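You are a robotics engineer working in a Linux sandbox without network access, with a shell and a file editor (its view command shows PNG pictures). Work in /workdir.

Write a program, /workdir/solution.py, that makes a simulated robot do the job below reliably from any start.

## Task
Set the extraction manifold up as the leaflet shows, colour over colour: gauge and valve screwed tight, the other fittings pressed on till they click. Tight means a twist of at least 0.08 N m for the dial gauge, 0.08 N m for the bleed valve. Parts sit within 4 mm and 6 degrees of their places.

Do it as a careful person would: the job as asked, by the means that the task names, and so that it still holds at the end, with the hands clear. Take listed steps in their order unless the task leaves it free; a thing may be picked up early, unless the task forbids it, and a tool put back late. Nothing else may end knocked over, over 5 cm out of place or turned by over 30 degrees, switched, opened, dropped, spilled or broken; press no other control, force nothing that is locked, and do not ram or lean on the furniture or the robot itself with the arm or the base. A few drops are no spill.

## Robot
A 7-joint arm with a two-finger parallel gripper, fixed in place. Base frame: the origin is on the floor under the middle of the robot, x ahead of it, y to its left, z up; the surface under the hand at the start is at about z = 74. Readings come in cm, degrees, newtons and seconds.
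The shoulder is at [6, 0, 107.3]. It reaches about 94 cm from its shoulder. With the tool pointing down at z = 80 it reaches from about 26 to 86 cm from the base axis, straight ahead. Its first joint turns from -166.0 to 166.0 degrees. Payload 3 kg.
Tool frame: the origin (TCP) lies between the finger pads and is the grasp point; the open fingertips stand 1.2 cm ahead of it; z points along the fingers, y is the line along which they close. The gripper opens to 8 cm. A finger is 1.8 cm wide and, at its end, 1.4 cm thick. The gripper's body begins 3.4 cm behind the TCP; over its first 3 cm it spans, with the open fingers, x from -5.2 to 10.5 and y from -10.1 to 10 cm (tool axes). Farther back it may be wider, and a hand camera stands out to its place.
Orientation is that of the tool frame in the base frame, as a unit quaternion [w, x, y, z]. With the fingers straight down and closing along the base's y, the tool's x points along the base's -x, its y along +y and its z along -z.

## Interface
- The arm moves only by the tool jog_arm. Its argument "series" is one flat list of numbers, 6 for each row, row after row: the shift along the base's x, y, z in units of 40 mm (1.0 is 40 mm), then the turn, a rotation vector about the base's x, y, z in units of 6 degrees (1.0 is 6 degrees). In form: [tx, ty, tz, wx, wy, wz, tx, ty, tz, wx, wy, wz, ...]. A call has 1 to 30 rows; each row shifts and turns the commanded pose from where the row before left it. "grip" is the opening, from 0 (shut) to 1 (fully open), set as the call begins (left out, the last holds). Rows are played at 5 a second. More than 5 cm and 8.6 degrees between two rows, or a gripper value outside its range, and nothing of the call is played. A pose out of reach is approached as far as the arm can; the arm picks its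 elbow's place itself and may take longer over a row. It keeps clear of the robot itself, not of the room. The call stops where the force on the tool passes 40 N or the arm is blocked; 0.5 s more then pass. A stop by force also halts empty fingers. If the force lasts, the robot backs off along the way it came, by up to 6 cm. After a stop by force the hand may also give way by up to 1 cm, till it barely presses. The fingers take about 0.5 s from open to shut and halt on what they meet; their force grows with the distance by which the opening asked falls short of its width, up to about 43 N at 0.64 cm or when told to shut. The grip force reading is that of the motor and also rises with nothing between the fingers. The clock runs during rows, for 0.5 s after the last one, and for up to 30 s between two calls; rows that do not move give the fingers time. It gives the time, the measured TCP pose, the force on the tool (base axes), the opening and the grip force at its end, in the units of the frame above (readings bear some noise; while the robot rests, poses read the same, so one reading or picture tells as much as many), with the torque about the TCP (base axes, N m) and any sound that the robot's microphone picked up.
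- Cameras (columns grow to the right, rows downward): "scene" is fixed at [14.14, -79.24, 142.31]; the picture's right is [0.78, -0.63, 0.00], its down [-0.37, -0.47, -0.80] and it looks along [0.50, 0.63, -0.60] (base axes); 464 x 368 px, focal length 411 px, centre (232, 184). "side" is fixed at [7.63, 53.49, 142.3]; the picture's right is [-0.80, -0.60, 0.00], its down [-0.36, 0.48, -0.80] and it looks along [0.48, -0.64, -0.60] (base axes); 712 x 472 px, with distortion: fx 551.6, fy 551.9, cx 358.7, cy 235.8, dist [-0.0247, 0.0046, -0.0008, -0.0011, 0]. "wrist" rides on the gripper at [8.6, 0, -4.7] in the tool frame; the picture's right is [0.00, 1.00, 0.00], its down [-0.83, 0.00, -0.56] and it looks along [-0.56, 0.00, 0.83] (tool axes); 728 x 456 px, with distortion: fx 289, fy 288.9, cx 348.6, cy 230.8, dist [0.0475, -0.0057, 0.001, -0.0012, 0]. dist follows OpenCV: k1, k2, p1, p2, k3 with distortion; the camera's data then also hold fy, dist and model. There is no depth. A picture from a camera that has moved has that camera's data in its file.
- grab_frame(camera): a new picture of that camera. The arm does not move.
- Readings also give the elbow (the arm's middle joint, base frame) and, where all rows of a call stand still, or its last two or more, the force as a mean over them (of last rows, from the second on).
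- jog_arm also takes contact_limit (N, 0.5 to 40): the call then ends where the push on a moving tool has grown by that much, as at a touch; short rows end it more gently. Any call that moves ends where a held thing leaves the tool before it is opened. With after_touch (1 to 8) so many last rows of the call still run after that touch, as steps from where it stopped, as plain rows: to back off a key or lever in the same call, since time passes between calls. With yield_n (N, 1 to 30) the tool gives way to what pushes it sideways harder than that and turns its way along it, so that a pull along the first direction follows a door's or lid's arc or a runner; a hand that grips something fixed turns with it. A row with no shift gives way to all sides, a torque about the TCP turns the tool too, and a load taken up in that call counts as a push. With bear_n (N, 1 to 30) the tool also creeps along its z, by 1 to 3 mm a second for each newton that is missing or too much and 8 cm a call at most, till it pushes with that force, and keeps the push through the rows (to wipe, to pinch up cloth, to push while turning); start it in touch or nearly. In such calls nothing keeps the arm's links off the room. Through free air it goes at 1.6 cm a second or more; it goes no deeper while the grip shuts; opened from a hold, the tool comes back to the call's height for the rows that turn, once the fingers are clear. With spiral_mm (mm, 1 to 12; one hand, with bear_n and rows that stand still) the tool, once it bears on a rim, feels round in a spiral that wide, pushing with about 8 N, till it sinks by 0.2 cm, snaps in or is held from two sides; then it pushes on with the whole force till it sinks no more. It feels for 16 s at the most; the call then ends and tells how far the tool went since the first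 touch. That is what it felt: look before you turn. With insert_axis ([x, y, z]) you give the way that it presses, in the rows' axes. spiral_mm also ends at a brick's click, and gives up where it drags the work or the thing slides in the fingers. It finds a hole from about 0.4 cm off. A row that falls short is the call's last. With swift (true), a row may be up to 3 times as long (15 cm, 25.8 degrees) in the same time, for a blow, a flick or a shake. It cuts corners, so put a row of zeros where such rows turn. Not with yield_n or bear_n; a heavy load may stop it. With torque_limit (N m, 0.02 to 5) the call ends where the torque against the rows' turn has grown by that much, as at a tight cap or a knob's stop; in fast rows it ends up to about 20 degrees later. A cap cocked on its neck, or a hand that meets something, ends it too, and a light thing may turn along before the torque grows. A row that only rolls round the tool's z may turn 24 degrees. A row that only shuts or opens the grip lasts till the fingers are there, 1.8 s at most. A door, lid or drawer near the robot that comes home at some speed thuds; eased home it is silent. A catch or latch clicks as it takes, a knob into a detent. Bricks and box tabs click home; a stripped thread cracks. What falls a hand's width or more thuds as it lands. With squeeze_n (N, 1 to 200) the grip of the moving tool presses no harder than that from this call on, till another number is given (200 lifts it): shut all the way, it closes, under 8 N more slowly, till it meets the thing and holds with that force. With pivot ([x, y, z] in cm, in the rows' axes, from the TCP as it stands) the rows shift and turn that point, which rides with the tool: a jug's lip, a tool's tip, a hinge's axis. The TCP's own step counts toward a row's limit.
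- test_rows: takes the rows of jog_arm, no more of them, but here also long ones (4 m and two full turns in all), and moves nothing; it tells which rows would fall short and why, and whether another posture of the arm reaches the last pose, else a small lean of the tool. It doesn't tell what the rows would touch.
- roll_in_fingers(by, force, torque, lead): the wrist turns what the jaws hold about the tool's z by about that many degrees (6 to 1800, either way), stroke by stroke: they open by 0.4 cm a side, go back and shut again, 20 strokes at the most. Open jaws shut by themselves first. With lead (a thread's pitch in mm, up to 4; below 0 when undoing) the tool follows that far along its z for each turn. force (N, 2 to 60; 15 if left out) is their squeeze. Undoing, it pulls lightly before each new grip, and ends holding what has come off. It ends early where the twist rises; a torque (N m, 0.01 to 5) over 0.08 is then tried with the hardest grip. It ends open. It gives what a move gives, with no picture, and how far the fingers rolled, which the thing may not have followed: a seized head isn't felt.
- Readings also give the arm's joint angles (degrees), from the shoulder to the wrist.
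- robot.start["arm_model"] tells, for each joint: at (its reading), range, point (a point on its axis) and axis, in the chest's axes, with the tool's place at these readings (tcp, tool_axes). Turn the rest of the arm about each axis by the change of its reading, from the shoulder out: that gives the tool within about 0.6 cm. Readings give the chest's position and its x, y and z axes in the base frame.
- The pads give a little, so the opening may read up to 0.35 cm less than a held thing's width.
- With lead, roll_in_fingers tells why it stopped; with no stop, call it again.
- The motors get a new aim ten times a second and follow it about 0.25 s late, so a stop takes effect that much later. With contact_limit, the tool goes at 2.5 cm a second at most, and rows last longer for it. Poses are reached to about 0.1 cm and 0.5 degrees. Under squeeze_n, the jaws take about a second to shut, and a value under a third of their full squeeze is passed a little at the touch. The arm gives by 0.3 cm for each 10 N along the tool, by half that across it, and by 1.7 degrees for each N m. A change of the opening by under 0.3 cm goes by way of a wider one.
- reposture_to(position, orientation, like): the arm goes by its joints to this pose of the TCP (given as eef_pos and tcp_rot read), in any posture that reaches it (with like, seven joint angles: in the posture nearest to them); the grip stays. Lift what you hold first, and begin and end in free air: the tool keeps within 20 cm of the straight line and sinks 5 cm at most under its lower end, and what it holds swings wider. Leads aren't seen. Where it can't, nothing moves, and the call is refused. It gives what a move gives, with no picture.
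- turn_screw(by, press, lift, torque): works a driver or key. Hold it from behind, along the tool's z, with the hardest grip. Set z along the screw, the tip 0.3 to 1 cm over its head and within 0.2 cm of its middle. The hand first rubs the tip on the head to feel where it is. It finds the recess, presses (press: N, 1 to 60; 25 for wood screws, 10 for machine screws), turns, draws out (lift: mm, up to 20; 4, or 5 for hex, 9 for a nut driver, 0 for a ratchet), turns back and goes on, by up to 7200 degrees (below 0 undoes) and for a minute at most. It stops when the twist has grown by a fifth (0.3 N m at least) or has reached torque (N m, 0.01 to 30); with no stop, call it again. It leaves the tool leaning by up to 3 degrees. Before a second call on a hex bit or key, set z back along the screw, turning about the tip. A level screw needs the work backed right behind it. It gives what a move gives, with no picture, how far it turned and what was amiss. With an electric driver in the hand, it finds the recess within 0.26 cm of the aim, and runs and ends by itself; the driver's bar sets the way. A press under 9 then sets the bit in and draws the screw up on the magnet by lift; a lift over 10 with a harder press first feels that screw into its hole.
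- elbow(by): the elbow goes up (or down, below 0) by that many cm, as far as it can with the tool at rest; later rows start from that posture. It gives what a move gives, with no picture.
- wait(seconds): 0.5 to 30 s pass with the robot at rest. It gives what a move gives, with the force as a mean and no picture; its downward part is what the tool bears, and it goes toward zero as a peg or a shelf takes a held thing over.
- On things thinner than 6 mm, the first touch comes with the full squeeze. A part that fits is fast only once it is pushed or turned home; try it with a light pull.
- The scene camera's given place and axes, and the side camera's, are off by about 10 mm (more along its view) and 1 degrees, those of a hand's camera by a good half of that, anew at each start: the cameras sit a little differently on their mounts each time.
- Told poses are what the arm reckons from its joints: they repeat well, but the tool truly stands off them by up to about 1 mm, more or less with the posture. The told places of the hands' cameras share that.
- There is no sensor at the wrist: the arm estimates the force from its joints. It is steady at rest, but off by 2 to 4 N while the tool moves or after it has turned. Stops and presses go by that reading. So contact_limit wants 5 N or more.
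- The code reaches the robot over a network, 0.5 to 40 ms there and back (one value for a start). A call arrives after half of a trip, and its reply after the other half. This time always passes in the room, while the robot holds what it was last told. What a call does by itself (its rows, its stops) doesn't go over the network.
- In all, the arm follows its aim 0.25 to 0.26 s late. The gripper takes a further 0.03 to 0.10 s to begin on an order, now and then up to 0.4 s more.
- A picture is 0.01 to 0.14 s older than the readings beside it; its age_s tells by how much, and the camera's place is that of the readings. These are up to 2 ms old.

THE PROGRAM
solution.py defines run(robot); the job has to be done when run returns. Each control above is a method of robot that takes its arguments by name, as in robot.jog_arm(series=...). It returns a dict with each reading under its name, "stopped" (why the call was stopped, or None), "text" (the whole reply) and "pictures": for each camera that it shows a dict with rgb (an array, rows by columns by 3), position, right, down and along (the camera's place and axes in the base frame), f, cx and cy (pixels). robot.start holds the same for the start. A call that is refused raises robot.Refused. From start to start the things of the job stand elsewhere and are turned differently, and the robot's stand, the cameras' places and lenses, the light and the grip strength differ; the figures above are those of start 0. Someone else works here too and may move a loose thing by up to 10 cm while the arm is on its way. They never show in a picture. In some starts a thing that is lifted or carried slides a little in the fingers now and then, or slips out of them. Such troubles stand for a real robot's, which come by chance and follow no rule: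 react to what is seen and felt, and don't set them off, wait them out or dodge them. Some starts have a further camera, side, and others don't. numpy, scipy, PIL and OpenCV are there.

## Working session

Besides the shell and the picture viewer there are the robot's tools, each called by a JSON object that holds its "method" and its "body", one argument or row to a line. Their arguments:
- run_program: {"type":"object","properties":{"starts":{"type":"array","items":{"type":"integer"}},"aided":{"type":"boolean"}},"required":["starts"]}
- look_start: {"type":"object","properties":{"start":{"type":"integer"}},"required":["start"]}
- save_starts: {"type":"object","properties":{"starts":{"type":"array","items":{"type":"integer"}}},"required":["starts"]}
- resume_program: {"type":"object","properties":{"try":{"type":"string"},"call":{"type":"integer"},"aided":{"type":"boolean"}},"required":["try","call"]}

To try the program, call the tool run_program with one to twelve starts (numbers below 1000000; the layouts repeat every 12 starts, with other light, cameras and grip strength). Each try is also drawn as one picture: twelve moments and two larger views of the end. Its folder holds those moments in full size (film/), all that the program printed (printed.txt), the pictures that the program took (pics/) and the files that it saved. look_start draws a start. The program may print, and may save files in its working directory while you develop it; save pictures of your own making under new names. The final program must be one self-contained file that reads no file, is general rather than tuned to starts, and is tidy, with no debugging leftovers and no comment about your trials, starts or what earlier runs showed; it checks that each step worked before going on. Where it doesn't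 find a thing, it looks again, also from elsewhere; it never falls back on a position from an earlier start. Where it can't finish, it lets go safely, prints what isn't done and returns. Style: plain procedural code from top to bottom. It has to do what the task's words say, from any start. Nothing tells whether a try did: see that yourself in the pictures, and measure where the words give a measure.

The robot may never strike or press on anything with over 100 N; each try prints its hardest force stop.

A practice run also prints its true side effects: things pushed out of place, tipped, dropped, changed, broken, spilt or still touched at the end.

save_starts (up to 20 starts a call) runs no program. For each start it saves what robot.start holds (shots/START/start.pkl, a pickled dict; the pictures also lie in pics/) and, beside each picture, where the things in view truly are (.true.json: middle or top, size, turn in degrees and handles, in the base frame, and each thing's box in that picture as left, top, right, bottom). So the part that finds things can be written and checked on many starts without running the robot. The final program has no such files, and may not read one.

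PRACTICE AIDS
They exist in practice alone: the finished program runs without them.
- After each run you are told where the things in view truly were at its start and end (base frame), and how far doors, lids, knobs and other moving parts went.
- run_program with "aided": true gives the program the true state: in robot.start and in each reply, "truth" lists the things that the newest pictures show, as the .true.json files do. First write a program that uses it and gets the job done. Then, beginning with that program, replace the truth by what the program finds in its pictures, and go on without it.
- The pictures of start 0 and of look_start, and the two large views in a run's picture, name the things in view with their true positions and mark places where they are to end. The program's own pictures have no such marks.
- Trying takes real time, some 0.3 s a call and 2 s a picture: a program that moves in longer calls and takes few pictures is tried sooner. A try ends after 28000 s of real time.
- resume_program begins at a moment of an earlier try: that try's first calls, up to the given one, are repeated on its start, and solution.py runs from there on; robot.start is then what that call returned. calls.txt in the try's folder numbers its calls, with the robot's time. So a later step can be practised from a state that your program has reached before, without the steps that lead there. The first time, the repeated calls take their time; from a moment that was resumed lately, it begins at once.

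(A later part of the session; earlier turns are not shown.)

```bash
cd /workdir && wc -l src/*.py dev/*.py && cat src/a_head.py src/b_models.py src/c_geom.py
```

```text
   14 src/a_head.py
   82 src/b_models.py
  104 src/c_geom.py
  208 src/d_fit.py
   95 src/e_search.py
  146 src/f_arm.py
  183 src/g_look.py
  291 src/h_job.py
   16 dev/a1.py
   36 dev/ba0.py
   26 dev/base.py
   13 dev/chk.py
   18 dev/e1.py
   24 dev/e2.py
   13 dev/e3.py
   25 dev/e4.py
   28 dev/e5.py
   21 dev/e6.py
   16 dev/e7.py
    7 dev/embed.py
   38 dev/exp_head.py
   24 dev/fit0.py
   19 dev/fit1.py
   12 dev/goon.py
   64 dev/lib.py
   64 dev/log.py
    9 dev/mos.py
   14 dev/resume.py
    7 dev/seeviews.py
    4 dev/state.py
    8 dev/t1.py
   22 dev/t10.py
   25 dev/t_search.py
   16 dev/t_survey.py
   83 dev/tri.py
    9 dev/tri2.py
    8 dev/tv.py
   11 dev/x.py
    7 dev/zoom.py
 1810 total
"""Sets up the extraction manifold as its leaflet shows.

Lengths are in cm and angles in degrees. Every thing is described by a few boxes and
upright cylinders, whose outlines are fitted to the pictures of the wrist camera.
"""
from types import SimpleNamespace as Record

import cv2
import numpy as np
from scipy.linalg import block_diag
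from scipy.ndimage import distance_transform_edt
from scipy.optimize import linear_sum_assignment
from scipy.spatial.transform import Rotation

# ---------------------------------------------------------------- what the things look like

PAINT = dict(table=(92, 97, 100), white=(185, 185, 176), red=(160, 36, 32), yellow=(185, 155, 25),
             green=(32, 110, 55), blue=(40, 82, 165), brass=(125, 90, 18), grey=(105, 110, 116),
             black=(36, 36, 37), shade=(60, 62, 58), steel=(112, 114, 118), tray=(106, 111, 116),
             label=(170, 145, 25), colour=(100, 100, 70), vague=(0, 0, 0), glass=(0, 0, 0))
PAINTS = list(PAINT)  # glass hides nothing; edges that border on something vague are not used
RGB = np.array(list(PAINT.values()), float)
COLOURS = ("red", "yellow", "green", "blue")


def box(x, y, z0, z1, length, width, paint, fit=1):
    """An upright box. With fit=0 it hides things and is in the way, but its edges are not looked for."""
    return [0, x, y, z0, z1, length / 2, width / 2, PAINTS.index(paint), fit]


def rod(x, y, z0, z1, diameter, paint, fit=1):
    return [1, x, y, z0, z1, diameter / 2, diameter / 2, PAINTS.index(paint), fit]


def spot(x, y, z, diameter, paint, fit=1):
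    return rod(x, y, z, z + 0.01, diameter, paint, fit)


def frame(z0, z1, length, width, bar, paint, fit=1):
    return ([box(0, j * (width - bar) / 2, z0, z1, length, bar, paint, fit) for j in (-1, 1)]
            + [box(i * (length - bar) / 2, 0, z0, z1, bar, width - 2 * bar, paint, fit) for i in (-1, 1)])


# A thing's x runs along its length, to the right as the leaflet shows it; y points to its back.
ROW_Y = -2.0
ROW_X = dict(zip(COLOURS, (-4.8, -1.6, 1.6, 4.8)))
CORNERS = ((-1, -1), (1, -1), (1, 1), (-1, 1))

TANK = frame(0, 11.4, 21.0, 10.5, 0.85, "glass", 0) + [box(5.5, -5.26, 1.8, 3.0, 6.95, 0.02, "label")]
TANK += [spot(8.8 * i, 3.6 * j, 0.04, 1.44, "black") for i, j in CORNERS]

RACK = [box(0, 0, 0, 0.3, 18.7, 8.2, "white"), box(0, -0.08, 4.2, 4.65, 16.0, 7.0, "white"),
        box(0, -2, 0.4, 1.1, 13.0, 2.8, "white", 0), box(0, 1.35, 4.65, 9.75, 4.4, 0.9, "white", 0)]
RACK += [rod(7.3 * i, 2.8 * j, 0.4, 4.2, 0.8, "white", 0) for i, j in CORNERS]
RACK += [spot(x, -0.38, 4.68, 0.95, c) for c, x in ROW_X.items()]
RACK += [spot(x, ROW_Y, 4.65, 1.75, "shade") for x in ROW_X.values()]

GASKET = frame(0.6, 1.05, 21.8, 11.3, 1.3, "black") + frame(0, 0.6, 21.8, 11.3, 0.3, "black")
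GASKET_SHADOW = [box(0, 0, 0, 0.01, 21.2, 10.7, "vague", 0)]

LID = [box(0, 0, 2.65, 3.77, 21.38, 10.88, "white"), box(-1.1, 1.0, 3.8, 6.0, 3.2, 1.0, "white", 0)]
LID += [rod(8.9 * i, 3.65 * j, 0, 2.6, 0.9, "white", 0) for i, j in CORNERS]
LID += [spot(x, -4.2, 3.81, 0.95, c) for c, x in ROW_X.items()]
LID += [rod(x, ROW_Y, 3.8, 4.6, 1.41, c) for c, x in ROW_X.items()]
LID += [rod(x, ROW_Y, 3.8, 4.6, 1.41, "grey") for x in (-8.0, 8.0)]
LID += [rod(-7.2, 2.8, 3.8, 4.6, 1.85, "brass"), rod(3.4, 2.8, 3.8, 4.6, 1.65, "brass"),
        rod(8.4, 2.8, 3.8, 4.6, 1.55, "brass")]

TRAY = [box(0, 0, 0, 2.0, 21.6, 10.0, "tray")]
STAND = [box(0, 0, 0, 3.1, 18.05, 9.05, "tray")]
LEAFLET = [box(0, 0.1, 0, 30.0, 42.0, 0.2, "white")]
LEAFLET_LEAN = 28

# The small parts have their origin at their lower tip.
GAUGE = [rod(0, 0, 0, 1.8, 1.0, "brass", 0), rod(0, 0, 1.77, 3.75, 4.07, "black"), spot(0, 0, 3.8, 3.7, "white")]
VALVE = [rod(0, 0, 0, 0.8, 0.8, "brass"), rod(0, 0, 0.8, 2.1, 1.2, "brass"), rod(0, 0, 2.1, 3.3, 2.4, "brass")]
NIPPLE = [rod(0, 0, 0, 0.75, 0.6, "brass"), rod(0, 0, 0.75, 1.75, 1.5, "steel"), rod(0, 0, 1.75, 4.3, 0.85, "steel")]
STOPPER = [rod(0, 0, 0, 0.7, 0.4, "black"), rod(0, 0, 0.7, 2.3, 1.22, "black")]


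def stopcock(colour):
    return [rod(0, 0, 0, 0.7, 0.4, "steel", 0), rod(0, 0, 0.7, 2.98, 1.15, "steel", 0),
            rod(0, 0, 2.98, 3.79, 1.18, colour), box(0, -1.34, 1.02, 2.95, 0.4, 0.5, colour),
            box(0, -0.15, 1.6, 2.35, 0.75, 1.9, colour, 0)]


def tube(colour):
    return [rod(0, 0, 6.32, 7.92, 1.6, colour), spot(0, 0, 7.92, 1.6, "shade", 0),
            rod(0, 0, 0, 8.6, 1.6, "glass", 0), spot(0, 0, 4.4, 2.2, "vague", 0)]


def cartridge(colour):
    return [rod(0, 0, 0, 0.8, 0.4, "white"), rod(0, 0, 0.8, 4.57, 1.5, "white"), rod(0, 0, 4.57, 6.14, 1.5, colour),
            rod(0, 0, 6.14, 6.8, 1.5, "white"), rod(0, 0, 6.8, 7.0, 2.1, "white")]


# ---------------------------------------------------------------- poses and cameras

DOWN = np.diag([-1.0, 1.0, -1.0])
UP = np.array([0.0, 0.0, 1.0])


def turn(axis, degrees):
    return Rotation.from_euler(axis, degrees, degrees=True).as_matrix()


def pose(p=(0, 0, 0), rot=np.eye(3)):
    m = np.eye(4)
    m[:3, :3], m[:3, 3] = rot, p
    return m


def flat_pose(x, y, z, yaw=0.0):
    return pose((x, y, z), turn("z", yaw))


def raised(m, height):
    return pose((0, 0, height)) @ m


def step_pose(six):
    return pose(six[:3], Rotation.from_rotvec(six[3:], degrees=True).as_matrix())


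def difference(a, b):
    """Shift and turn that lead from pose a to pose b, in a's axes."""
    m = inverse(a) @ b
    return np.r_[m[:3, 3], Rotation.from_matrix(m[:3, :3]).as_rotvec(degrees=True)]


def close(a, b, distance, angle):
    change = difference(a, b)
    return np.linalg.norm(change[:3]) < distance and np.linalg.norm(change[3:]) < angle


def inverse(m):
    return pose(-m[:3, :3].T @ m[:3, 3], m[:3, :3].T)


def apply(m, points):
    return np.asarray(points, float) @ m[:3, :3].T + m[:3, 3]


def yaw_of(m):
    return np.degrees(np.arctan2(m[1, 0], m[0, 0]))


def tilt_of(m):
    return np.degrees(np.arccos(np.clip(m[2, 2], -1, 1)))


def wrap(degrees):
    return (degrees + 180) % 360 - 180


def project(view, points):
    """Pixels of points that are given in the camera's axes."""
    depth = np.maximum(points[..., 2], 0.5)
    x, y = np.clip(points[..., 0] / depth, -1.8, 1.8), np.clip(points[..., 1] / depth, -1.8, 1.8)
    k1, k2, p1, p2, k3 = view.dist
    r2 = x * x + y * y
    scale = 1 + r2 * (k1 + r2 * (k2 + r2 * k3))
    u = x * scale + 2 * p1 * x * y + p2 * (r2 + 2 * x * x)
    v = y * scale + 2 * p2 * x * y + p1 * (r2 + 2 * y * y)
    return np.stack([u * view.focal[0] + view.centre[0], v * view.focal[1] + view.centre[1]], -1)


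def sample(image, pixels):
    pixels = pixels.astype(np.float32)
    return cv2.remap(image, pixels[..., 0], pixels[..., 1], cv2.INTER_LINEAR, borderMode=cv2.BORDER_CONSTANT)


# The wrist camera as its place in the tool's frame is told; rig holds what the calibration adds.
TOLD_MOUNT = pose((8.58, 0.02, -4.68), turn("y", -34.25) @ turn("z", 90))
rig = Record(correction=np.eye(4), gain=None, view=None)


def make_view(picture, opening):
    """A picture with its camera's data, toned so that the bench always has the same grey."""
    axes = Rotation.from_matrix(np.c_[picture["right"], picture["down"], picture["along"]]).as_matrix()
    image = cv2.GaussianBlur(picture["rgb"].astype(np.float32), (0, 0), 0.7)
    if rig.gain is None:
        rig.gain = (RGB[0] / np.median(image[:len(image) * 2 // 3], (0, 1))).astype(np.float32)
    return Record(image=image * rig.gain, told=pose(picture["position"], axes), offset=np.eye(4), opening=opening,
                  focal=(picture["f"], picture.get("fy", picture["f"])), centre=(picture["cx"], picture["cy"]),
                  dist=np.array(picture.get("dist", np.zeros(5)), float))


def camera_of(view):
    return view.told @ rig.correction @ view.offset


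def tool_of(view):
    return view.told @ inverse(TOLD_MOUNT)


def pixels_of(view, points):
    return project(view, apply(inverse(camera_of(view)), points))
```

```bash
cd /workdir && cat src/d_fit.py src/e_search.py src/f_arm.py
```

```text
# ---------------------------------------------------------------- fitting outlines to pictures

def make_thing(name, solids, where=None, slack=None):
    """slack: how far the pose may differ from where it is expected (three shifts, three turns).
    base: the thing that it rests on or in, if that is not the bench."""
    return Record(name=name, solids=np.array(solids, float), pose=where, slack=slack, base=None, lean=np.eye(4))


def slack_about(m, slack):
    """Slack that is given in another frame, as rows of motions of a thing whose pose in that frame is m."""
    motions = np.diag(np.array(slack, float))
    shifts = motions[:, :3] + np.cross(np.radians(motions[:, 3:]), m[:3, 3])
    return np.c_[shifts @ m[:3, :3], motions[:, 3:] @ m[:3, :3]]


def corners_of(thing):
    """The eight corners of the box round each solid, in the base frame."""
    return apply(thing.pose, [[(x + i * hx, y + j * hy, z) for i, j in CORNERS for z in (z0, z1)]
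                              for _, x, y, z0, z1, hx, hy, _, _ in thing.solids])


def fingers_in(view):
    half = view.opening / 2
    solids = []
    for side in (-1, 1):
        solids += [box(0, side * (half + 0.7), -1.2, 1.35, 2.1, 1.6, "vague", 0),
                   box(0, side * (half + 1.3), -2.4, -0.4, 2.3, 2.3, "vague", 0),
                   box(0, side * (half + 1.7), -4.5, -2.4, 2.5, 2.6, "vague", 0)]
    return make_thing("fingers", solids, tool_of(view))


def cast(things, eye, rays):
    """For each ray the distance, the paint and the upward facing of the first solid that it meets."""
    best = np.full(len(rays), np.inf)
    paint, top = np.zeros(len(rays), int), np.ones(len(rays), bool)
    for thing in things:
        s = thing.solids[thing.solids[:, 7] != PAINTS.index("glass")]
        o = apply(inverse(thing.pose), eye)
        d = rays @ thing.pose[:3, :3] + 1e-12
        dx, dy, dz = d[:, :1], d[:, 1:2], d[:, 2:]
        ox, oy = o[0] - s[:, 1], o[1] - s[:, 2]
        z0, z1 = (s[:, 3] - o[2]) / dz, (s[:, 4] - o[2]) / dz
        x0, x1, y0, y1 = (-s[:, 5] - ox) / dx, (s[:, 5] - ox) / dx, (-s[:, 6] - oy) / dy, (s[:, 6] - oy) / dy
        a, b = dx * dx + dy * dy, dx * ox + dy * oy
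        square = b * b - a * (ox * ox + oy * oy - s[:, 5] ** 2)
        root = np.sqrt(np.maximum(square, 0))
        is_rod = s[:, 0] == 1
        enter = np.where(is_rod, (-b - root) / a, np.maximum(np.minimum(x0, x1), np.minimum(y0, y1)))
        leave = np.where(is_rod, (-b + root) / a, np.minimum(np.maximum(x0, x1), np.maximum(y0, y1)))
        near = np.maximum(enter, np.minimum(z0, z1))
        near[(near >= np.minimum(leave, np.maximum(z0, z1))) | (near < 0)] = np.inf
        first = near.argmin(1)
        rows = np.arange(len(rays))
        closer = near[rows, first] < best
        best[closer] = near[rows, first][closer]
        paint[closer] = s[first, 7][closer]
        top[closer] = (near[rows, first] > enter[rows, first])[closer]
    return best, paint, top


def outline(solids, eye, spacing):
    """Points and directions along the edges of the solids, with each point's solid."""
    points, directions, owners = [], [], []

    def line(a, b, owner):
        n = int(np.clip(np.linalg.norm(b - a) / spacing, 0, 30))
        points.append(a + np.outer((np.arange(n) + 0.5) / max(n, 1), b - a))
        directions.append(np.tile((b - a) / np.linalg.norm(b - a), (n, 1)))
        owners.append(np.full(n, owner))

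    for i, (is_rod, x, y, z0, z1, hx, hy, _, fit) in enumerate(solids):
        if not fit:
            continue
        levels = (z0, z1) if z1 - z0 > 0.05 else (z1,)
        if is_rod:
            n = int(np.clip(2 * np.pi * hx / spacing, 12, 48))
            c, s = np.cos(np.arange(n) * 2 * np.pi / n), np.sin(np.arange(n) * 2 * np.pi / n)
            for z in levels:
                points.append(np.c_[x + hx * c, y + hx * s, np.full(n, z)])
                directions.append(np.c_[-s, c, np.zeros(n)])
                owners.append(np.full(n, i))
            away = np.hypot(eye[0] - x, eye[1] - y)
            angles = np.arctan2(eye[1] - y, eye[0] - x) + np.array([-1, 1]) * np.arccos(min(1, hx / (away + 1e-9)))
            uprights = np.c_[x + hx * np.cos(angles), y + hx * np.sin(angles)]
        else:
            uprights = np.array(CORNERS) * (hx, hy) + (x, y)
            for z in levels:
                for k in range(4):
                    line(np.r_[uprights[k - 1], z], np.r_[uprights[k], z], i)
        for corner in uprights:
            line(np.r_[corner, z0], np.r_[corner, z1], i)
    return np.vstack(points), np.vstack(directions), np.concatenate(owners)


def visible_edges(view, thing, scene):
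    """The points of the thing's outline that the view shows, and the change of colour across each."""
    camera = camera_of(view)
    to_camera = inverse(camera) @ thing.pose
    eye = inverse(to_camera)[:3, 3]
    points, directions, owners = outline(thing.solids, eye, 4 * np.linalg.norm(eye) / view.focal[0])
    seen = apply(to_camera, points)
    pixels = project(view, seen)
    size = np.array(view.image.shape[1::-1])
    keep = (seen[:, 2] > 3) & (pixels > 6).all(1) & (pixels < size - 7).all(1)
    points, directions, owners, seen = points[keep], directions[keep], owners[keep], seen[keep]
    distance = np.linalg.norm(seen, axis=1)
    rays = seen / distance[:, None]
    along = directions @ to_camera[:3, :3].T
    across = np.cross(rays, along)
    across /= np.linalg.norm(across, axis=1, keepdims=True) + 1e-9
    probes = np.vstack([rays + across * k / view.focal[0] for k in (-2.2, -0.3, 0.3, 2.2)])
    others = [other for other in scene if other is not thing and other.pose is not None]
    depth, paint, top = (a.reshape(4, -1) for a in cast(
        [thing, fingers_in(view)] + others, camera[:3, 3], probes @ camera[:3, :3].T))
    colour = RGB[paint] * np.where(top, 1.0, 0.8)[..., None]
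    change = colour[2] - colour[1]
    keep = (abs(np.minimum(depth[1], depth[2]) - distance) < 0.4) & (np.linalg.norm(change, axis=1) > 12)
    keep &= (paint[0] == paint[1]) & (paint[2] == paint[3]) & (paint != PAINTS.index("vague")).all(0)
    keep &= (paint[1] != paint[2]) | (paint[1] == PAINTS.index("tray"))
    pixels = project(view, seen)
    tangent = project(view, seen + 0.01 * along) - pixels
    normal = np.c_[-tangent[:, 1], tangent[:, 0]] / (np.linalg.norm(tangent, axis=1, keepdims=True) + 1e-12)
    normal *= np.sign(((project(view, seen + 0.01 * across) - pixels) * normal).sum(1, keepdims=True))
    return Record(view=view, thing=thing, points=points[keep], normal=normal[keep], change=change[keep],
                  owners=owners[keep], found=pixels[keep])


def search_edges(edges, reach):
    """Looks across each edge point, up to reach pixels either way, for its change of colour."""
    view, normal = edges.view, edges.normal
    pixels = edges.found
    steps = np.arange(-reach - 1.5, reach + 1.6, 0.5)
    line = pixels[:, None] + steps[None, :, None] * normal[:, None]
    tangent = np.c_[normal[:, 1], -normal[:, 0]][:, None]
    profile = sum(sample(view.image, line + k * tangent) for k in (-1, 0, 1)) / 3
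    slope = profile[:, 4:] - profile[:, :-4]
    contrast = np.linalg.norm(edges.change, axis=1)
    match = (slope * edges.change[:, None]).sum(2) / contrast[:, None]
    match = np.maximum(match, 0) ** 2 / (np.linalg.norm(slope, axis=2) + 1e-6)
    offsets = steps[2:-2]
    peak = (match[:, 1:-1] >= match[:, :-2]) & (match[:, 1:-1] > match[:, 2:])
    merit = np.minimum(match[:, 1:-1], contrast[:, None]) * peak * np.exp(-0.5 * (offsets[1:-1] / reach) ** 2)
    k, rows = merit.argmax(1) + 1, np.arange(len(pixels))
    before, at, after = match[rows, k - 1], match[rows, k], match[rows, k + 1]
    shift = offsets[k] + 0.25 * np.clip((before - after) / (before - 2 * at + after - 1e-9), -1, 1)
    edges.found = pixels + shift[:, None] * normal
    edges.trust = (merit.max(1) > 0) * (at > 3 + 0.1 * contrast) * np.clip(at / 25, 0.2, 1)


def edge_errors(edges):
    """Pixels by which each edge point is off, and their change with the thing's and the camera's pose."""
    view = edges.view
    to_camera = inverse(camera_of(view)) @ edges.thing.pose
    seen = apply(to_camera, edges.points)
    error = ((project(view, seen) - edges.found) * edges.normal).sum(1)
    push = np.c_[edges.normal, -(edges.normal * seen[:, :2]).sum(1) / seen[:, 2]] * view.focal[0] / seen[:, 2:]
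    own = push @ to_camera[:3, :3]
    return (error, np.c_[own, np.radians(np.cross(edges.points, own))],
            -np.c_[push, np.radians(np.cross(seen, push))])


def fit(things, views, scene=(), reaches=(8, 5, 3, 2), calibrate=False):
    """Moves the things till their outlines lie on the pictures; with calibrate, the camera's mount too."""
    scene = list(things) + [other for other in scene if all(other is not thing for thing in things)]
    expected = [thing.pose for thing in things]
    slack = [thing.slack for thing in things]
    if calibrate:
        slack += [(2, 2, 2, 2, 2, 2)] + [(0.03, 0.03, 0.03, 0.05, 0.05, 0.05)] * len(views)
    motions = block_diag(*[np.diag(s) if np.ndim(s) == 1 else s for s in slack])
    prior = np.linalg.inv(motions.T @ motions)
    for reach in reaches:
        groups = [(i, j, visible_edges(view, thing, scene))
                  for i, thing in enumerate(things) for j, view in enumerate(views)]
        groups = [group for group in groups if len(group[2].points) > 3]
        for _, _, edges in groups:
            search_edges(edges, reach)
        for _ in range(4):
            state = [difference(a, thing.pose) for a, thing in zip(expected, things)]
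            if calibrate:
                state += [difference(np.eye(4), m) for m in [rig.correction] + [view.offset for view in views]]
            normal, pull = prior.copy(), -prior @ np.ravel(state)
            for i, j, edges in groups:
                error, by_thing, by_camera = edge_errors(edges)
                blocks = [i, len(things), len(things) + 1 + j] if calibrate else [i]
                columns = np.ravel([range(6 * b, 6 * b + 6) for b in blocks])
                slopes = np.hstack([by_thing, by_camera, by_camera][:len(blocks)])
                weight = edges.trust / (1 + (error / (0.3 * reach)) ** 2) ** 2
                normal[np.ix_(columns, columns)] += slopes.T @ (slopes * weight[:, None])
                pull[columns] -= slopes.T @ (weight * error)
            steps = [step_pose(six) for six in np.linalg.solve(normal, pull).reshape(-1, 6)]
            for thing, step in zip(things, steps):
                thing.pose = thing.pose @ step
            if calibrate:
                rig.correction = rig.correction @ steps[len(things)]
                for view, step in zip(views, steps[len(things) + 1:]):
                    view.offset = view.offset @ step
    return [edges for _, _, edges in groups]


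def support_of(edges):
    """The share of the edge points that were found in place, in the direction where it is smallest."""
    error, slopes, _ = edge_errors(edges)
    telling = slopes[:, :3] ** 2
    good = (abs(error) < 1.2) & (edges.trust > 0)
    spare = 0.05 * telling.sum() + 3 * telling.max()
    return min((telling[good].sum(0) + spare * good.mean()) / (telling.sum(0) + spare)) * min(1, good.sum() / 15)


# ---------------------------------------------------------------- searching a picture for a thing

CELL = 0.4


def ramp(values, low, high):
    return np.clip((values - low) / (high - low), 0, 1)


def likeness(view, paint):
    """For each pixel of the view, how much it looks like the paint (0 to 1)."""
    if paint == "colour":
        return np.max([likeness(view, colour) for colour in COLOURS], 0)
    tone = np.log((view.image + 10) / (RGB[0] + 10)).astype(np.float32)
    light = tone.mean(2)
    hue = tone - light[..., None]
    strength = np.linalg.norm(hue, axis=2)
    if paint == "white":
        return ramp(light, 0.1, 0.45) * ramp(strength, 0.35, 0.2)
    if paint in ("black", "shade"):
        return ramp(light, 0.1, -0.6) * ramp(strength, 0.35, 0.2)
    wanted = np.log((np.array(PAINT[paint]) + 10) / (RGB[0] + 10))
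    wanted = (wanted - wanted.mean()).astype(np.float32)
    wanted /= np.linalg.norm(wanted)
    return ramp(strength, 0.1, 0.45) * ramp(hue @ wanted / (strength + 1e-6), 0.75, 0.92)


def spread(points, count):
    """So many of the points, as far from one another as may be."""
    chosen, distance = [], np.full(len(points), np.inf)
    for _ in range(count):
        chosen.append(points[distance.argmax()])
        distance = np.minimum(distance, np.linalg.norm(points - chosen[-1], axis=1))
    return np.array(chosen)


def marks_of(things):
    """For each telling paint of the things: points that have it, and points close by that have not."""
    eye = np.array([0.0, -25.0, 45.0])
    across, up = np.meshgrid(np.arange(-0.55, 0.55, 0.004), np.arange(0.3, 1.15, 0.004))
    rays = np.stack([across, up, -np.ones_like(up)], -1).reshape(-1, 3)
    rays /= np.linalg.norm(rays, axis=1, keepdims=True)
    depth, paints, _ = cast(things, eye, rays)
    marks, telling = [], sorted(set(PAINTS[k] for k in paints) - {"table", "tray", "grey", "steel", "vague"})
    for paint in telling:
        has = paints == PAINTS.index(paint)
        within = distance_transform_edt(has.reshape(up.shape)).ravel()
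        gap, nearest = distance_transform_edt(~has.reshape(up.shape), return_indices=True)
        points = eye + rays * depth.reshape(up.shape)[tuple(nearest)].reshape(-1, 1)
        groups = points[(within >= min(2, within.max())) & (within < 5)], points[abs(gap.ravel() - 3.5) < 1]
        marks.append([paint] + [spread(group, max(16, 80 // len(telling))) for group in groups])
    return marks


def uncovered(view, things):
    """1 for the pixels that none of the things covers, else 0."""
    mask = np.ones(view.image.shape[:2], np.float32)
    for thing in things:
        for solid, corners in zip(thing.solids, corners_of(thing)):
            if PAINTS[int(solid[7])] != "glass":
                cv2.fillConvexPoly(mask, cv2.convexHull(np.round(pixels_of(view, corners)).astype(np.int32)), 0)
    return mask


def search(view, marks, level, area, yaws, mask, most=3):
    """The flat poses at this level that suit the marks best, each with its score (1 at the most)."""
    rim = int(max(np.hypot(*outer[:, :2].T).max() for _, _, outer in marks) / CELL) + 4
    xs, ys = (np.arange(low - rim * CELL, high + rim * CELL, CELL) for low, high in zip(*area))
    ground = np.stack(np.meshgrid(xs, ys, [0.0], indexing="ij"), -1)[:, :, 0]
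    layers, pixels, terms = {}, {}, []
    for paint, inner, outer in marks:
        looks = likeness(view, paint) * mask
        for points, sign in ((inner, 1), (outer, -1)):
            for point in points:
                z = round(2 * point[2]) / 2
                if z not in pixels:
                    pixels[z] = pixels_of(view, ground + (0, 0, level + z))
                if (paint, z) not in layers:
                    layers[paint, z] = cv2.GaussianBlur(sample(looks, pixels[z]), (0, 0), 0.6)
                terms.append((point, layers[paint, z], np.float32(sign / len(points) / len(marks))))
    nx, ny = len(xs) - 2 * rim, len(ys) - 2 * rim
    best, best_yaw = np.full((nx, ny), -1.0), np.zeros((nx, ny))
    for yaw in yaws:
        shifts = np.round(apply(flat_pose(0, 0, 0, yaw), [term[0] for term in terms]) / CELL).astype(int) + rim
        score = sum(weight * layer[i:i + nx, j:j + ny] for (i, j, _), (_, layer, weight) in zip(shifts, terms))
        best_yaw[score > best] = yaw
        best = np.maximum(best, score)
    found = []
    for _ in range(most):
        i, j = np.unravel_index(best.argmax(), best.shape)
        found.append((best[i, j], flat_pose(xs[rim + i], ys[rim + j], level, best_yaw[i, j])))
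        best[max(i - 4, 0):i + 5, max(j - 4, 0):j + 5] = -1
    return found


# ---------------------------------------------------------------- moving the arm

SHOULDER = np.array([6.0, 0.0, 107.3])
REST = [[0.0] * 6]
arm = Record(robot=None, pose=None, aim=None, opening=8.0, told="", held=None, hold=None, width=0.0)
world = Record(things=[], level=74.0)


class Trouble(Exception):
    """A step did not go as it should."""


def note(reply):
    w, x, y, z = reply["tcp_rot"]
    arm.pose = pose(reply["eef_pos"], Rotation.from_quat([x, y, z, w]).as_matrix())
    arm.opening, arm.told = reply["grip_width"], reply.get("text", "")
    if arm.held:
        arm.held.pose = arm.pose @ arm.hold
    return reply


def rows_between(a, b, pace):
    shift = b[:3, 3] - a[:3, 3]
    twist = Rotation.from_matrix(b[:3, :3] @ a[:3, :3].T).as_rotvec(degrees=True)
    n = int(max(1, np.ceil(np.linalg.norm(shift) / pace), np.ceil(np.linalg.norm(twist) / 7)))
    return [[*shift / 4 / n, *twist / 6 / n]] * n


def move(*targets, pace=4.0, **options):
    """Moves the tool through the poses, pace cm a row. Tells whether a contact limit ended the move."""
    rows = sum((rows_between(a, b, pace) + REST for a, b in zip((arm.aim,) + targets, targets)), [])
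    stopped = None
    while rows and not stopped:
        stopped = note(arm.robot.jog_arm(series=np.ravel(rows[:30]).tolist(), **options))["stopped"]
        rows = rows[30:]
    lag = difference(targets[-1], arm.pose)
    if stopped or np.linalg.norm(lag[:3]) > 1:
        arm.aim = arm.pose
    else:
        arm.aim = targets[-1] @ step_pose(lag * (0 if "contact_limit" in options else 0.3))
    if arm.held and arm.opening < arm.width - 0.45:
        lost, arm.held = arm.held, None
        raise Trouble(f"the {lost.name} slipped out of the fingers")
    if stopped and "contact_limit" not in options:
        raise Trouble(f"the arm was {stopped}")
    return bool(stopped)


def set_fingers(opening, squeeze=200):
    note(arm.robot.jog_arm(series=REST[0] * 2, grip=opening / 8, squeeze_n=squeeze))


def hand_pose(point, yaw=0, lean=0):
    """A tool pose in a thing's frame. At yaw 0 the camera is at the thing's front and the fingers close
    along its length; lean lowers the camera's side."""
    return pose(point, turn("z", 90 + yaw) @ turn("y", -lean) @ DOWN)


def heading(tool):
    """The hand's turn about the vertical; 0 with its camera toward the robot."""
    turned = np.arctan2(-tool[0, 1], tool[1, 1]) - np.arctan2(tool[1, 3], tool[0, 3])
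    return wrap(np.degrees(turned) - 45) + 45


def overreach(tool):
    """By how much the wrist would be too far from the shoulder."""
    wrist = tool[:3, 3] - 20.7 * tool[:3, 2] - SHOULDER
    along = wrist @ tool[:3, 2]
    return np.hypot(along, np.linalg.norm(wrist - along * tool[:3, 2]) - 8.8) - 70.8


def within_reach(tool):
    """The pose, drawn toward the robot as far as need be."""
    while overreach(tool) > 0 and np.hypot(*tool[:2, 3]) > 40:
        tool = pose(np.r_[-0.5 * tool[:2, 3] / np.hypot(*tool[:2, 3]), 0]) @ tool
    return tool


def block(x, y, z, step):
    axes = [np.linspace(low, high, int(np.ceil((high - low) / step)) + 1) for low, high in (x, y, z)]
    return np.stack(np.meshgrid(*axes), -1).reshape(-1, 3)


HAND = np.vstack([block((-5.2, 3.4), (-10.1, 10.1), (-11, -3.4), 1.1), block((3.4, 10.6), (-3, 3), (-11, -3.4), 1.1),
                  block((-7, 7), (-7, 7), (-27, -11), 3.5)])


def finger_points(opening):
    half = opening / 2
    finger = np.vstack([block((-0.9, 0.9), (half, half + 1.4), (0, 1.2), 0.45),
                        block((-1, 1), (half, half + 1.7), (-1, -0.4), 0.5),
                        block((-1.1, 1.1), (half + 0.3, half + 2.6), (-3.4, -1.6), 0.6)])
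    return np.vstack([finger, finger * (1, -1, 1)])


def gap(points, things):
    """The smallest distance from the points to the bench or to one of the things."""
    least = points[:, 2].min() - world.level
    for thing in things:
        if np.linalg.norm(points.mean(0) - thing.pose[:3, 3]) < 60:
            p, s = apply(inverse(thing.pose), points)[:, None], thing.solids
            dx, dy = abs(p[..., 0] - s[:, 1]), abs(p[..., 1] - s[:, 2])
            side = np.where(s[:, 0] == 1, np.hypot(dx, dy) - s[:, 5], np.maximum(dx - s[:, 5], dy - s[:, 6]))
            least = min(least, np.maximum(side, np.maximum(s[:, 3] - p[..., 2], p[..., 2] - s[:, 4])).min())
    return least


def others(*left_out):
    return [thing for thing in world.things if thing.pose is not None and all(thing is not x for x in left_out)]


def room_at(tool, opening, part):
    """How much room there is to spare with the tool at this pose: below 0 it is too tight or too far."""
    if not -110 < heading(tool) < 195:
        return -20
    reach = -max(overreach(tool), overreach(raised(tool, 9)))
    if reach < -0.5:
        return 3 * reach
    return min(3 * reach, gap(apply(tool, HAND), others(part)) - 0.8,
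               gap(apply(tool, finger_points(opening)), others(part)))


def aloft(tool):
    """The pose at the height where the hand and what it holds pass over everything on the bench."""
    points = np.vstack([HAND, finger_points(8)])
    if arm.held:
        points = np.vstack([points, *corners_of(make_thing("load", arm.held.solids, arm.hold))])
    tops = [corners_of(thing)[..., 2].max() for thing in others(arm.held) if thing.name != "leaflet"]
    top = max(tops + [world.level + 11.5])
    return raised(tool, top + 2.5 - apply(tool, points)[:, 2].min())


def travel(target, **options):
    """Goes to the target over the top of everything."""
    height = max(aloft(arm.aim)[2, 3], aloft(target)[2, 3])
    start, end = (within_reach(raised(m, max(0, height - m[2, 3]))) for m in (arm.aim, target))
    if np.linalg.norm(start[:2, 3] - end[:2, 3]) < 1 and np.linalg.norm(difference(arm.aim, target)[3:]) < 8:
        move(target, pace=2.5, **options)
        return
    swing = heading(end) - heading(start)
    halfway = pose((start[:3, 3] + end[:3, 3]) / 2, turn("z", swing / 2) @ start[:3, :3])
    move(*[start] * int(start[2, 3] > arm.aim[2, 3] + 0.1), *[halfway] * int(abs(swing) > 130), end, **options)
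    if np.linalg.norm(end[:3, 3] - target[:3, 3]) > 0.05:
        move(target, pace=2.5)
```

```bash
cd /workdir && cat src/g_look.py
```

```text
# ---------------------------------------------------------------- finding things

ON_BENCH = (1, 1, 0.1, 0.15, 0.15, 4)
IN_SLOT = (0.3, 0.3, 0.05, 2, 2, 3)
BORNE_OUT = 0.45
OUTLOOKS = [pose((x, y, z), DOWN) for x, y, z in
            ((46, -24, 105), (62, -24, 105), (60, 12, 105), (40, 6, 104), (34, -34, 104), (48, -6, 112))]


def look():
    picture = arm.robot.grab_frame(camera="wrist")["pictures"]["wrist"]
    view = make_view(picture, arm.opening)
    if arm.held:
        arm.held.pose = tool_of(view) @ arm.hold
    return view


def look_from(tool, **options):
    travel(within_reach(tool), **options)
    return look()


def look_down_from(tool, **options):
    return look_from(raised(tool, max(0, aloft(tool)[2, 3] - tool[2, 3])), **options)


def riders(thing):
    """Everything that rests on or in the thing, directly or not."""
    direct = [other for other in world.things if other.base is thing]
    return direct + [rider for other in direct for rider in riders(other)]


def base_of(thing):
    return base_of(thing.base) if thing.base else thing


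def put(thing, where):
    """Gives the thing a new pose; what rests on it goes along."""
    shift = where if thing.pose is None else where @ inverse(thing.pose)
    for rider in riders(thing):
        rider.pose = where @ rider.slot if rider.pose is None else shift @ rider.pose
    thing.pose = where


def contents(thing):
    """The parts that stand in a tray or stand: they say more about its place than its own grey edges."""
    return riders(thing) if thing.name in ("tray", "stand") else []


def solids_of(thing):
    rows = [thing.solids]
    if thing.name == "gasket" and thing.base is None and thing is not arm.held:
        rows.append(GASKET_SHADOW)
    for part in contents(thing):
        rows.append(part.solids + np.r_[0, part.slot[:3, 3], part.slot[2, 3], 0, 0, 0, 0])
    return np.vstack(rows)


def colour_share(part, view, where):
    """How much the picture shows the part's colour, if the part were at this pose."""
    _, x, y, z0, z1, radius, _, paint, _ = next(s for s in part.solids if PAINTS[int(s[7])] in COLOURS)
    points = block((x - radius / 2, x + radius / 2), (y - radius / 2, y + radius / 2), (z0, z1), 0.3)
    return sample(likeness(view, PAINTS[int(paint)]), pixels_of(view, apply(where, points))[None]).mean()


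def sort_by_colour(thing, view, where):
    """Reads from the picture which colour stands in which slot of a tray or stand at this pose."""
    for kind in ("stopcock", "tube", "cartridge"):
        parts = [part for part in contents(thing) if part.name.endswith(kind)]
        slots = [part.slot for part in parts]
        shares = [colour_share(part, view, where @ slot) for part in parts for slot in slots]
        shares = np.reshape(shares, (len(parts), len(parts))) + 0.1 * np.eye(len(parts))
        for i, j in zip(*linear_sum_assignment(-shares)):
            if i != j:
                parts[i].slot, parts[i].pose = slots[j], None if thing.pose is None else thing.pose @ slots[j]


def fitted(thing, view, where, slack=None, reaches=(10, 6, 4, 3, 2)):
    """The thing's pose near where, as the picture shows it, and how well the picture bears that out."""
    trial = make_thing(thing.name, solids_of(thing), where, thing.slack if slack is None else slack)
    groups = fit([trial], [view], others(thing, *contents(thing)), reaches)
    return trial.pose, support_of(groups[0]) if groups else 0


def seen(thing, view, slack=None):
    """Tells whether the picture shows the thing about where it is expected, and refines its pose."""
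    where, support = fitted(thing, view, thing.pose, slack)
    if support > BORNE_OUT:
        put(thing, where)
    return support > BORNE_OUT


def candidates(thing, view):
    """The places in the picture where the thing may stand, facing the robot more or less."""
    camera = camera_of(view)
    ahead = camera[:2, 3] + 22 * camera[:2, 2] / max(np.linalg.norm(camera[:2, 2]), 0.3)
    area = np.maximum(ahead - 36, (24, -60)), np.minimum(ahead + 36, (100, 45))
    level = world.level if thing.base is None else thing.pose[2, 3]
    mask = uncovered(view, [fingers_in(view)] + others(base_of(thing), *riders(base_of(thing))))
    solids = solids_of(thing).copy()
    if contents(thing):
        solids[np.isin(solids[:, 7], [PAINTS.index(c) for c in COLOURS]), 7] = PAINTS.index("colour")
    marks = marks_of([make_thing(thing.name, solids, thing.lean)])
    found = search(view, marks, level, area, range(-165, -14, 3), mask)
    found = [where @ thing.lean for score, where in found if score > 0.2]
    return [where for where in found if sample(mask, pixels_of(view, apply(where, solids[:, 1:4]))[None]).mean() > 0.75]


def spotted(thing, view):
    """Searches the whole picture for the thing. What it rests on is taken to have moved with it."""
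    fits = []
    for where in candidates(thing, view):
        sort_by_colour(thing, view, where)
        fits.append(fitted(thing, view, where))
    where, support = max(fits, key=lambda result: result[1], default=(None, 0))
    if support > BORNE_OUT + 0.1:
        base = base_of(thing)
        sort_by_colour(thing, view, where)
        put(base, where if base is thing else where @ inverse(thing.pose) @ base.pose)
    return support > BORNE_OUT + 0.1


def search_bench(thing):
    """Looks for the thing from one place after another, the nearest first."""
    near = OUTLOOKS[0] if thing.pose is None else thing.pose @ pose((0, -12, 0))
    for outlook in sorted(OUTLOOKS, key=lambda m: np.linalg.norm(m[:2, 3] - near[:2, 3])):
        view = look_down_from(outlook)
        if spotted(thing, view):
            return view
    raise Trouble(f"the {thing.name} is nowhere to be seen")


def stays(thing, view):
    """Finds a big thing anew, from elsewhere if need be. Tells whether it is still where it was."""
    before = thing.pose
    if not (seen(thing, view) or spotted(thing, view)):
        search_bench(thing)
    return close(before, thing.pose, 0.8, 4)


def aimed_at(point, yaw, lean, distance):
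    """The tool pose, in a thing's frame, from which the camera looks at this point."""
    camera = hand_pose((0, 0, 0), yaw, lean) @ TOLD_MOUNT
    return hand_pose(np.subtract(point, camera[:3, 3] + distance * camera[:3, 2]), yaw, lean)


def calibrated(lid):
    """Finds where the camera really sits on the hand, from pictures of the lid taken from several sides."""
    rig.correction, lid.slack = np.eye(4), (2, 2, 2, 2, 2, 4)
    views = [search_bench(lid)]
    start = lid.pose = flat_pose(*lid.pose[:2, 3], world.level, yaw_of(lid.pose))
    lid.slack = (2, 2, 0.5, 0.3, 0.3, 4)
    fit([lid], views, reaches=(16, 10, 6, 3), calibrate=True)
    for yaw, lean, distance in ((0, 0, 26), (-55, 12, 23), (0, 22, 25), (55, -5, 21), (100, -20, 21), (90, 15, 23)):
        view = look_from(start @ aimed_at((0, -1, 3.8), yaw, lean, distance))
        where, support = fitted(lid, view, lid.pose, (1, 1, 1, 1, 1, 2), (16, 10, 6, 3, 2))
        if support < BORNE_OUT:
            return False
        view.offset = inverse(camera_of(view)) @ lid.pose @ inverse(where) @ camera_of(view)
        views.append(view)
        fit([lid], views, reaches=(3, 2), calibrate=True)
    if any(np.linalg.norm(view.offset[:3, 3]) > 0.15 for view in views):
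        return False
    lid.slack, world.level = ON_BENCH, lid.pose[2, 3]
    return True


def survey(lid):
    """Calibrates the camera and finds everything that stands on the bench."""
    if not any(calibrated(lid) for _ in range(3)):
        raise Trouble("the camera could not be calibrated")
    for outlook in OUTLOOKS[1:4] + OUTLOOKS:
        missing = [thing for thing in world.things if thing.pose is None and thing.base is None]
        if not missing:
            return
        view = look_from(outlook)
        for thing in missing:
            spotted(thing, view)
    missing = [thing.name for thing in world.things if thing.pose is None and thing.base is None]
    if missing:
        raise Trouble(f"not found: {', '.join(missing)}")
```

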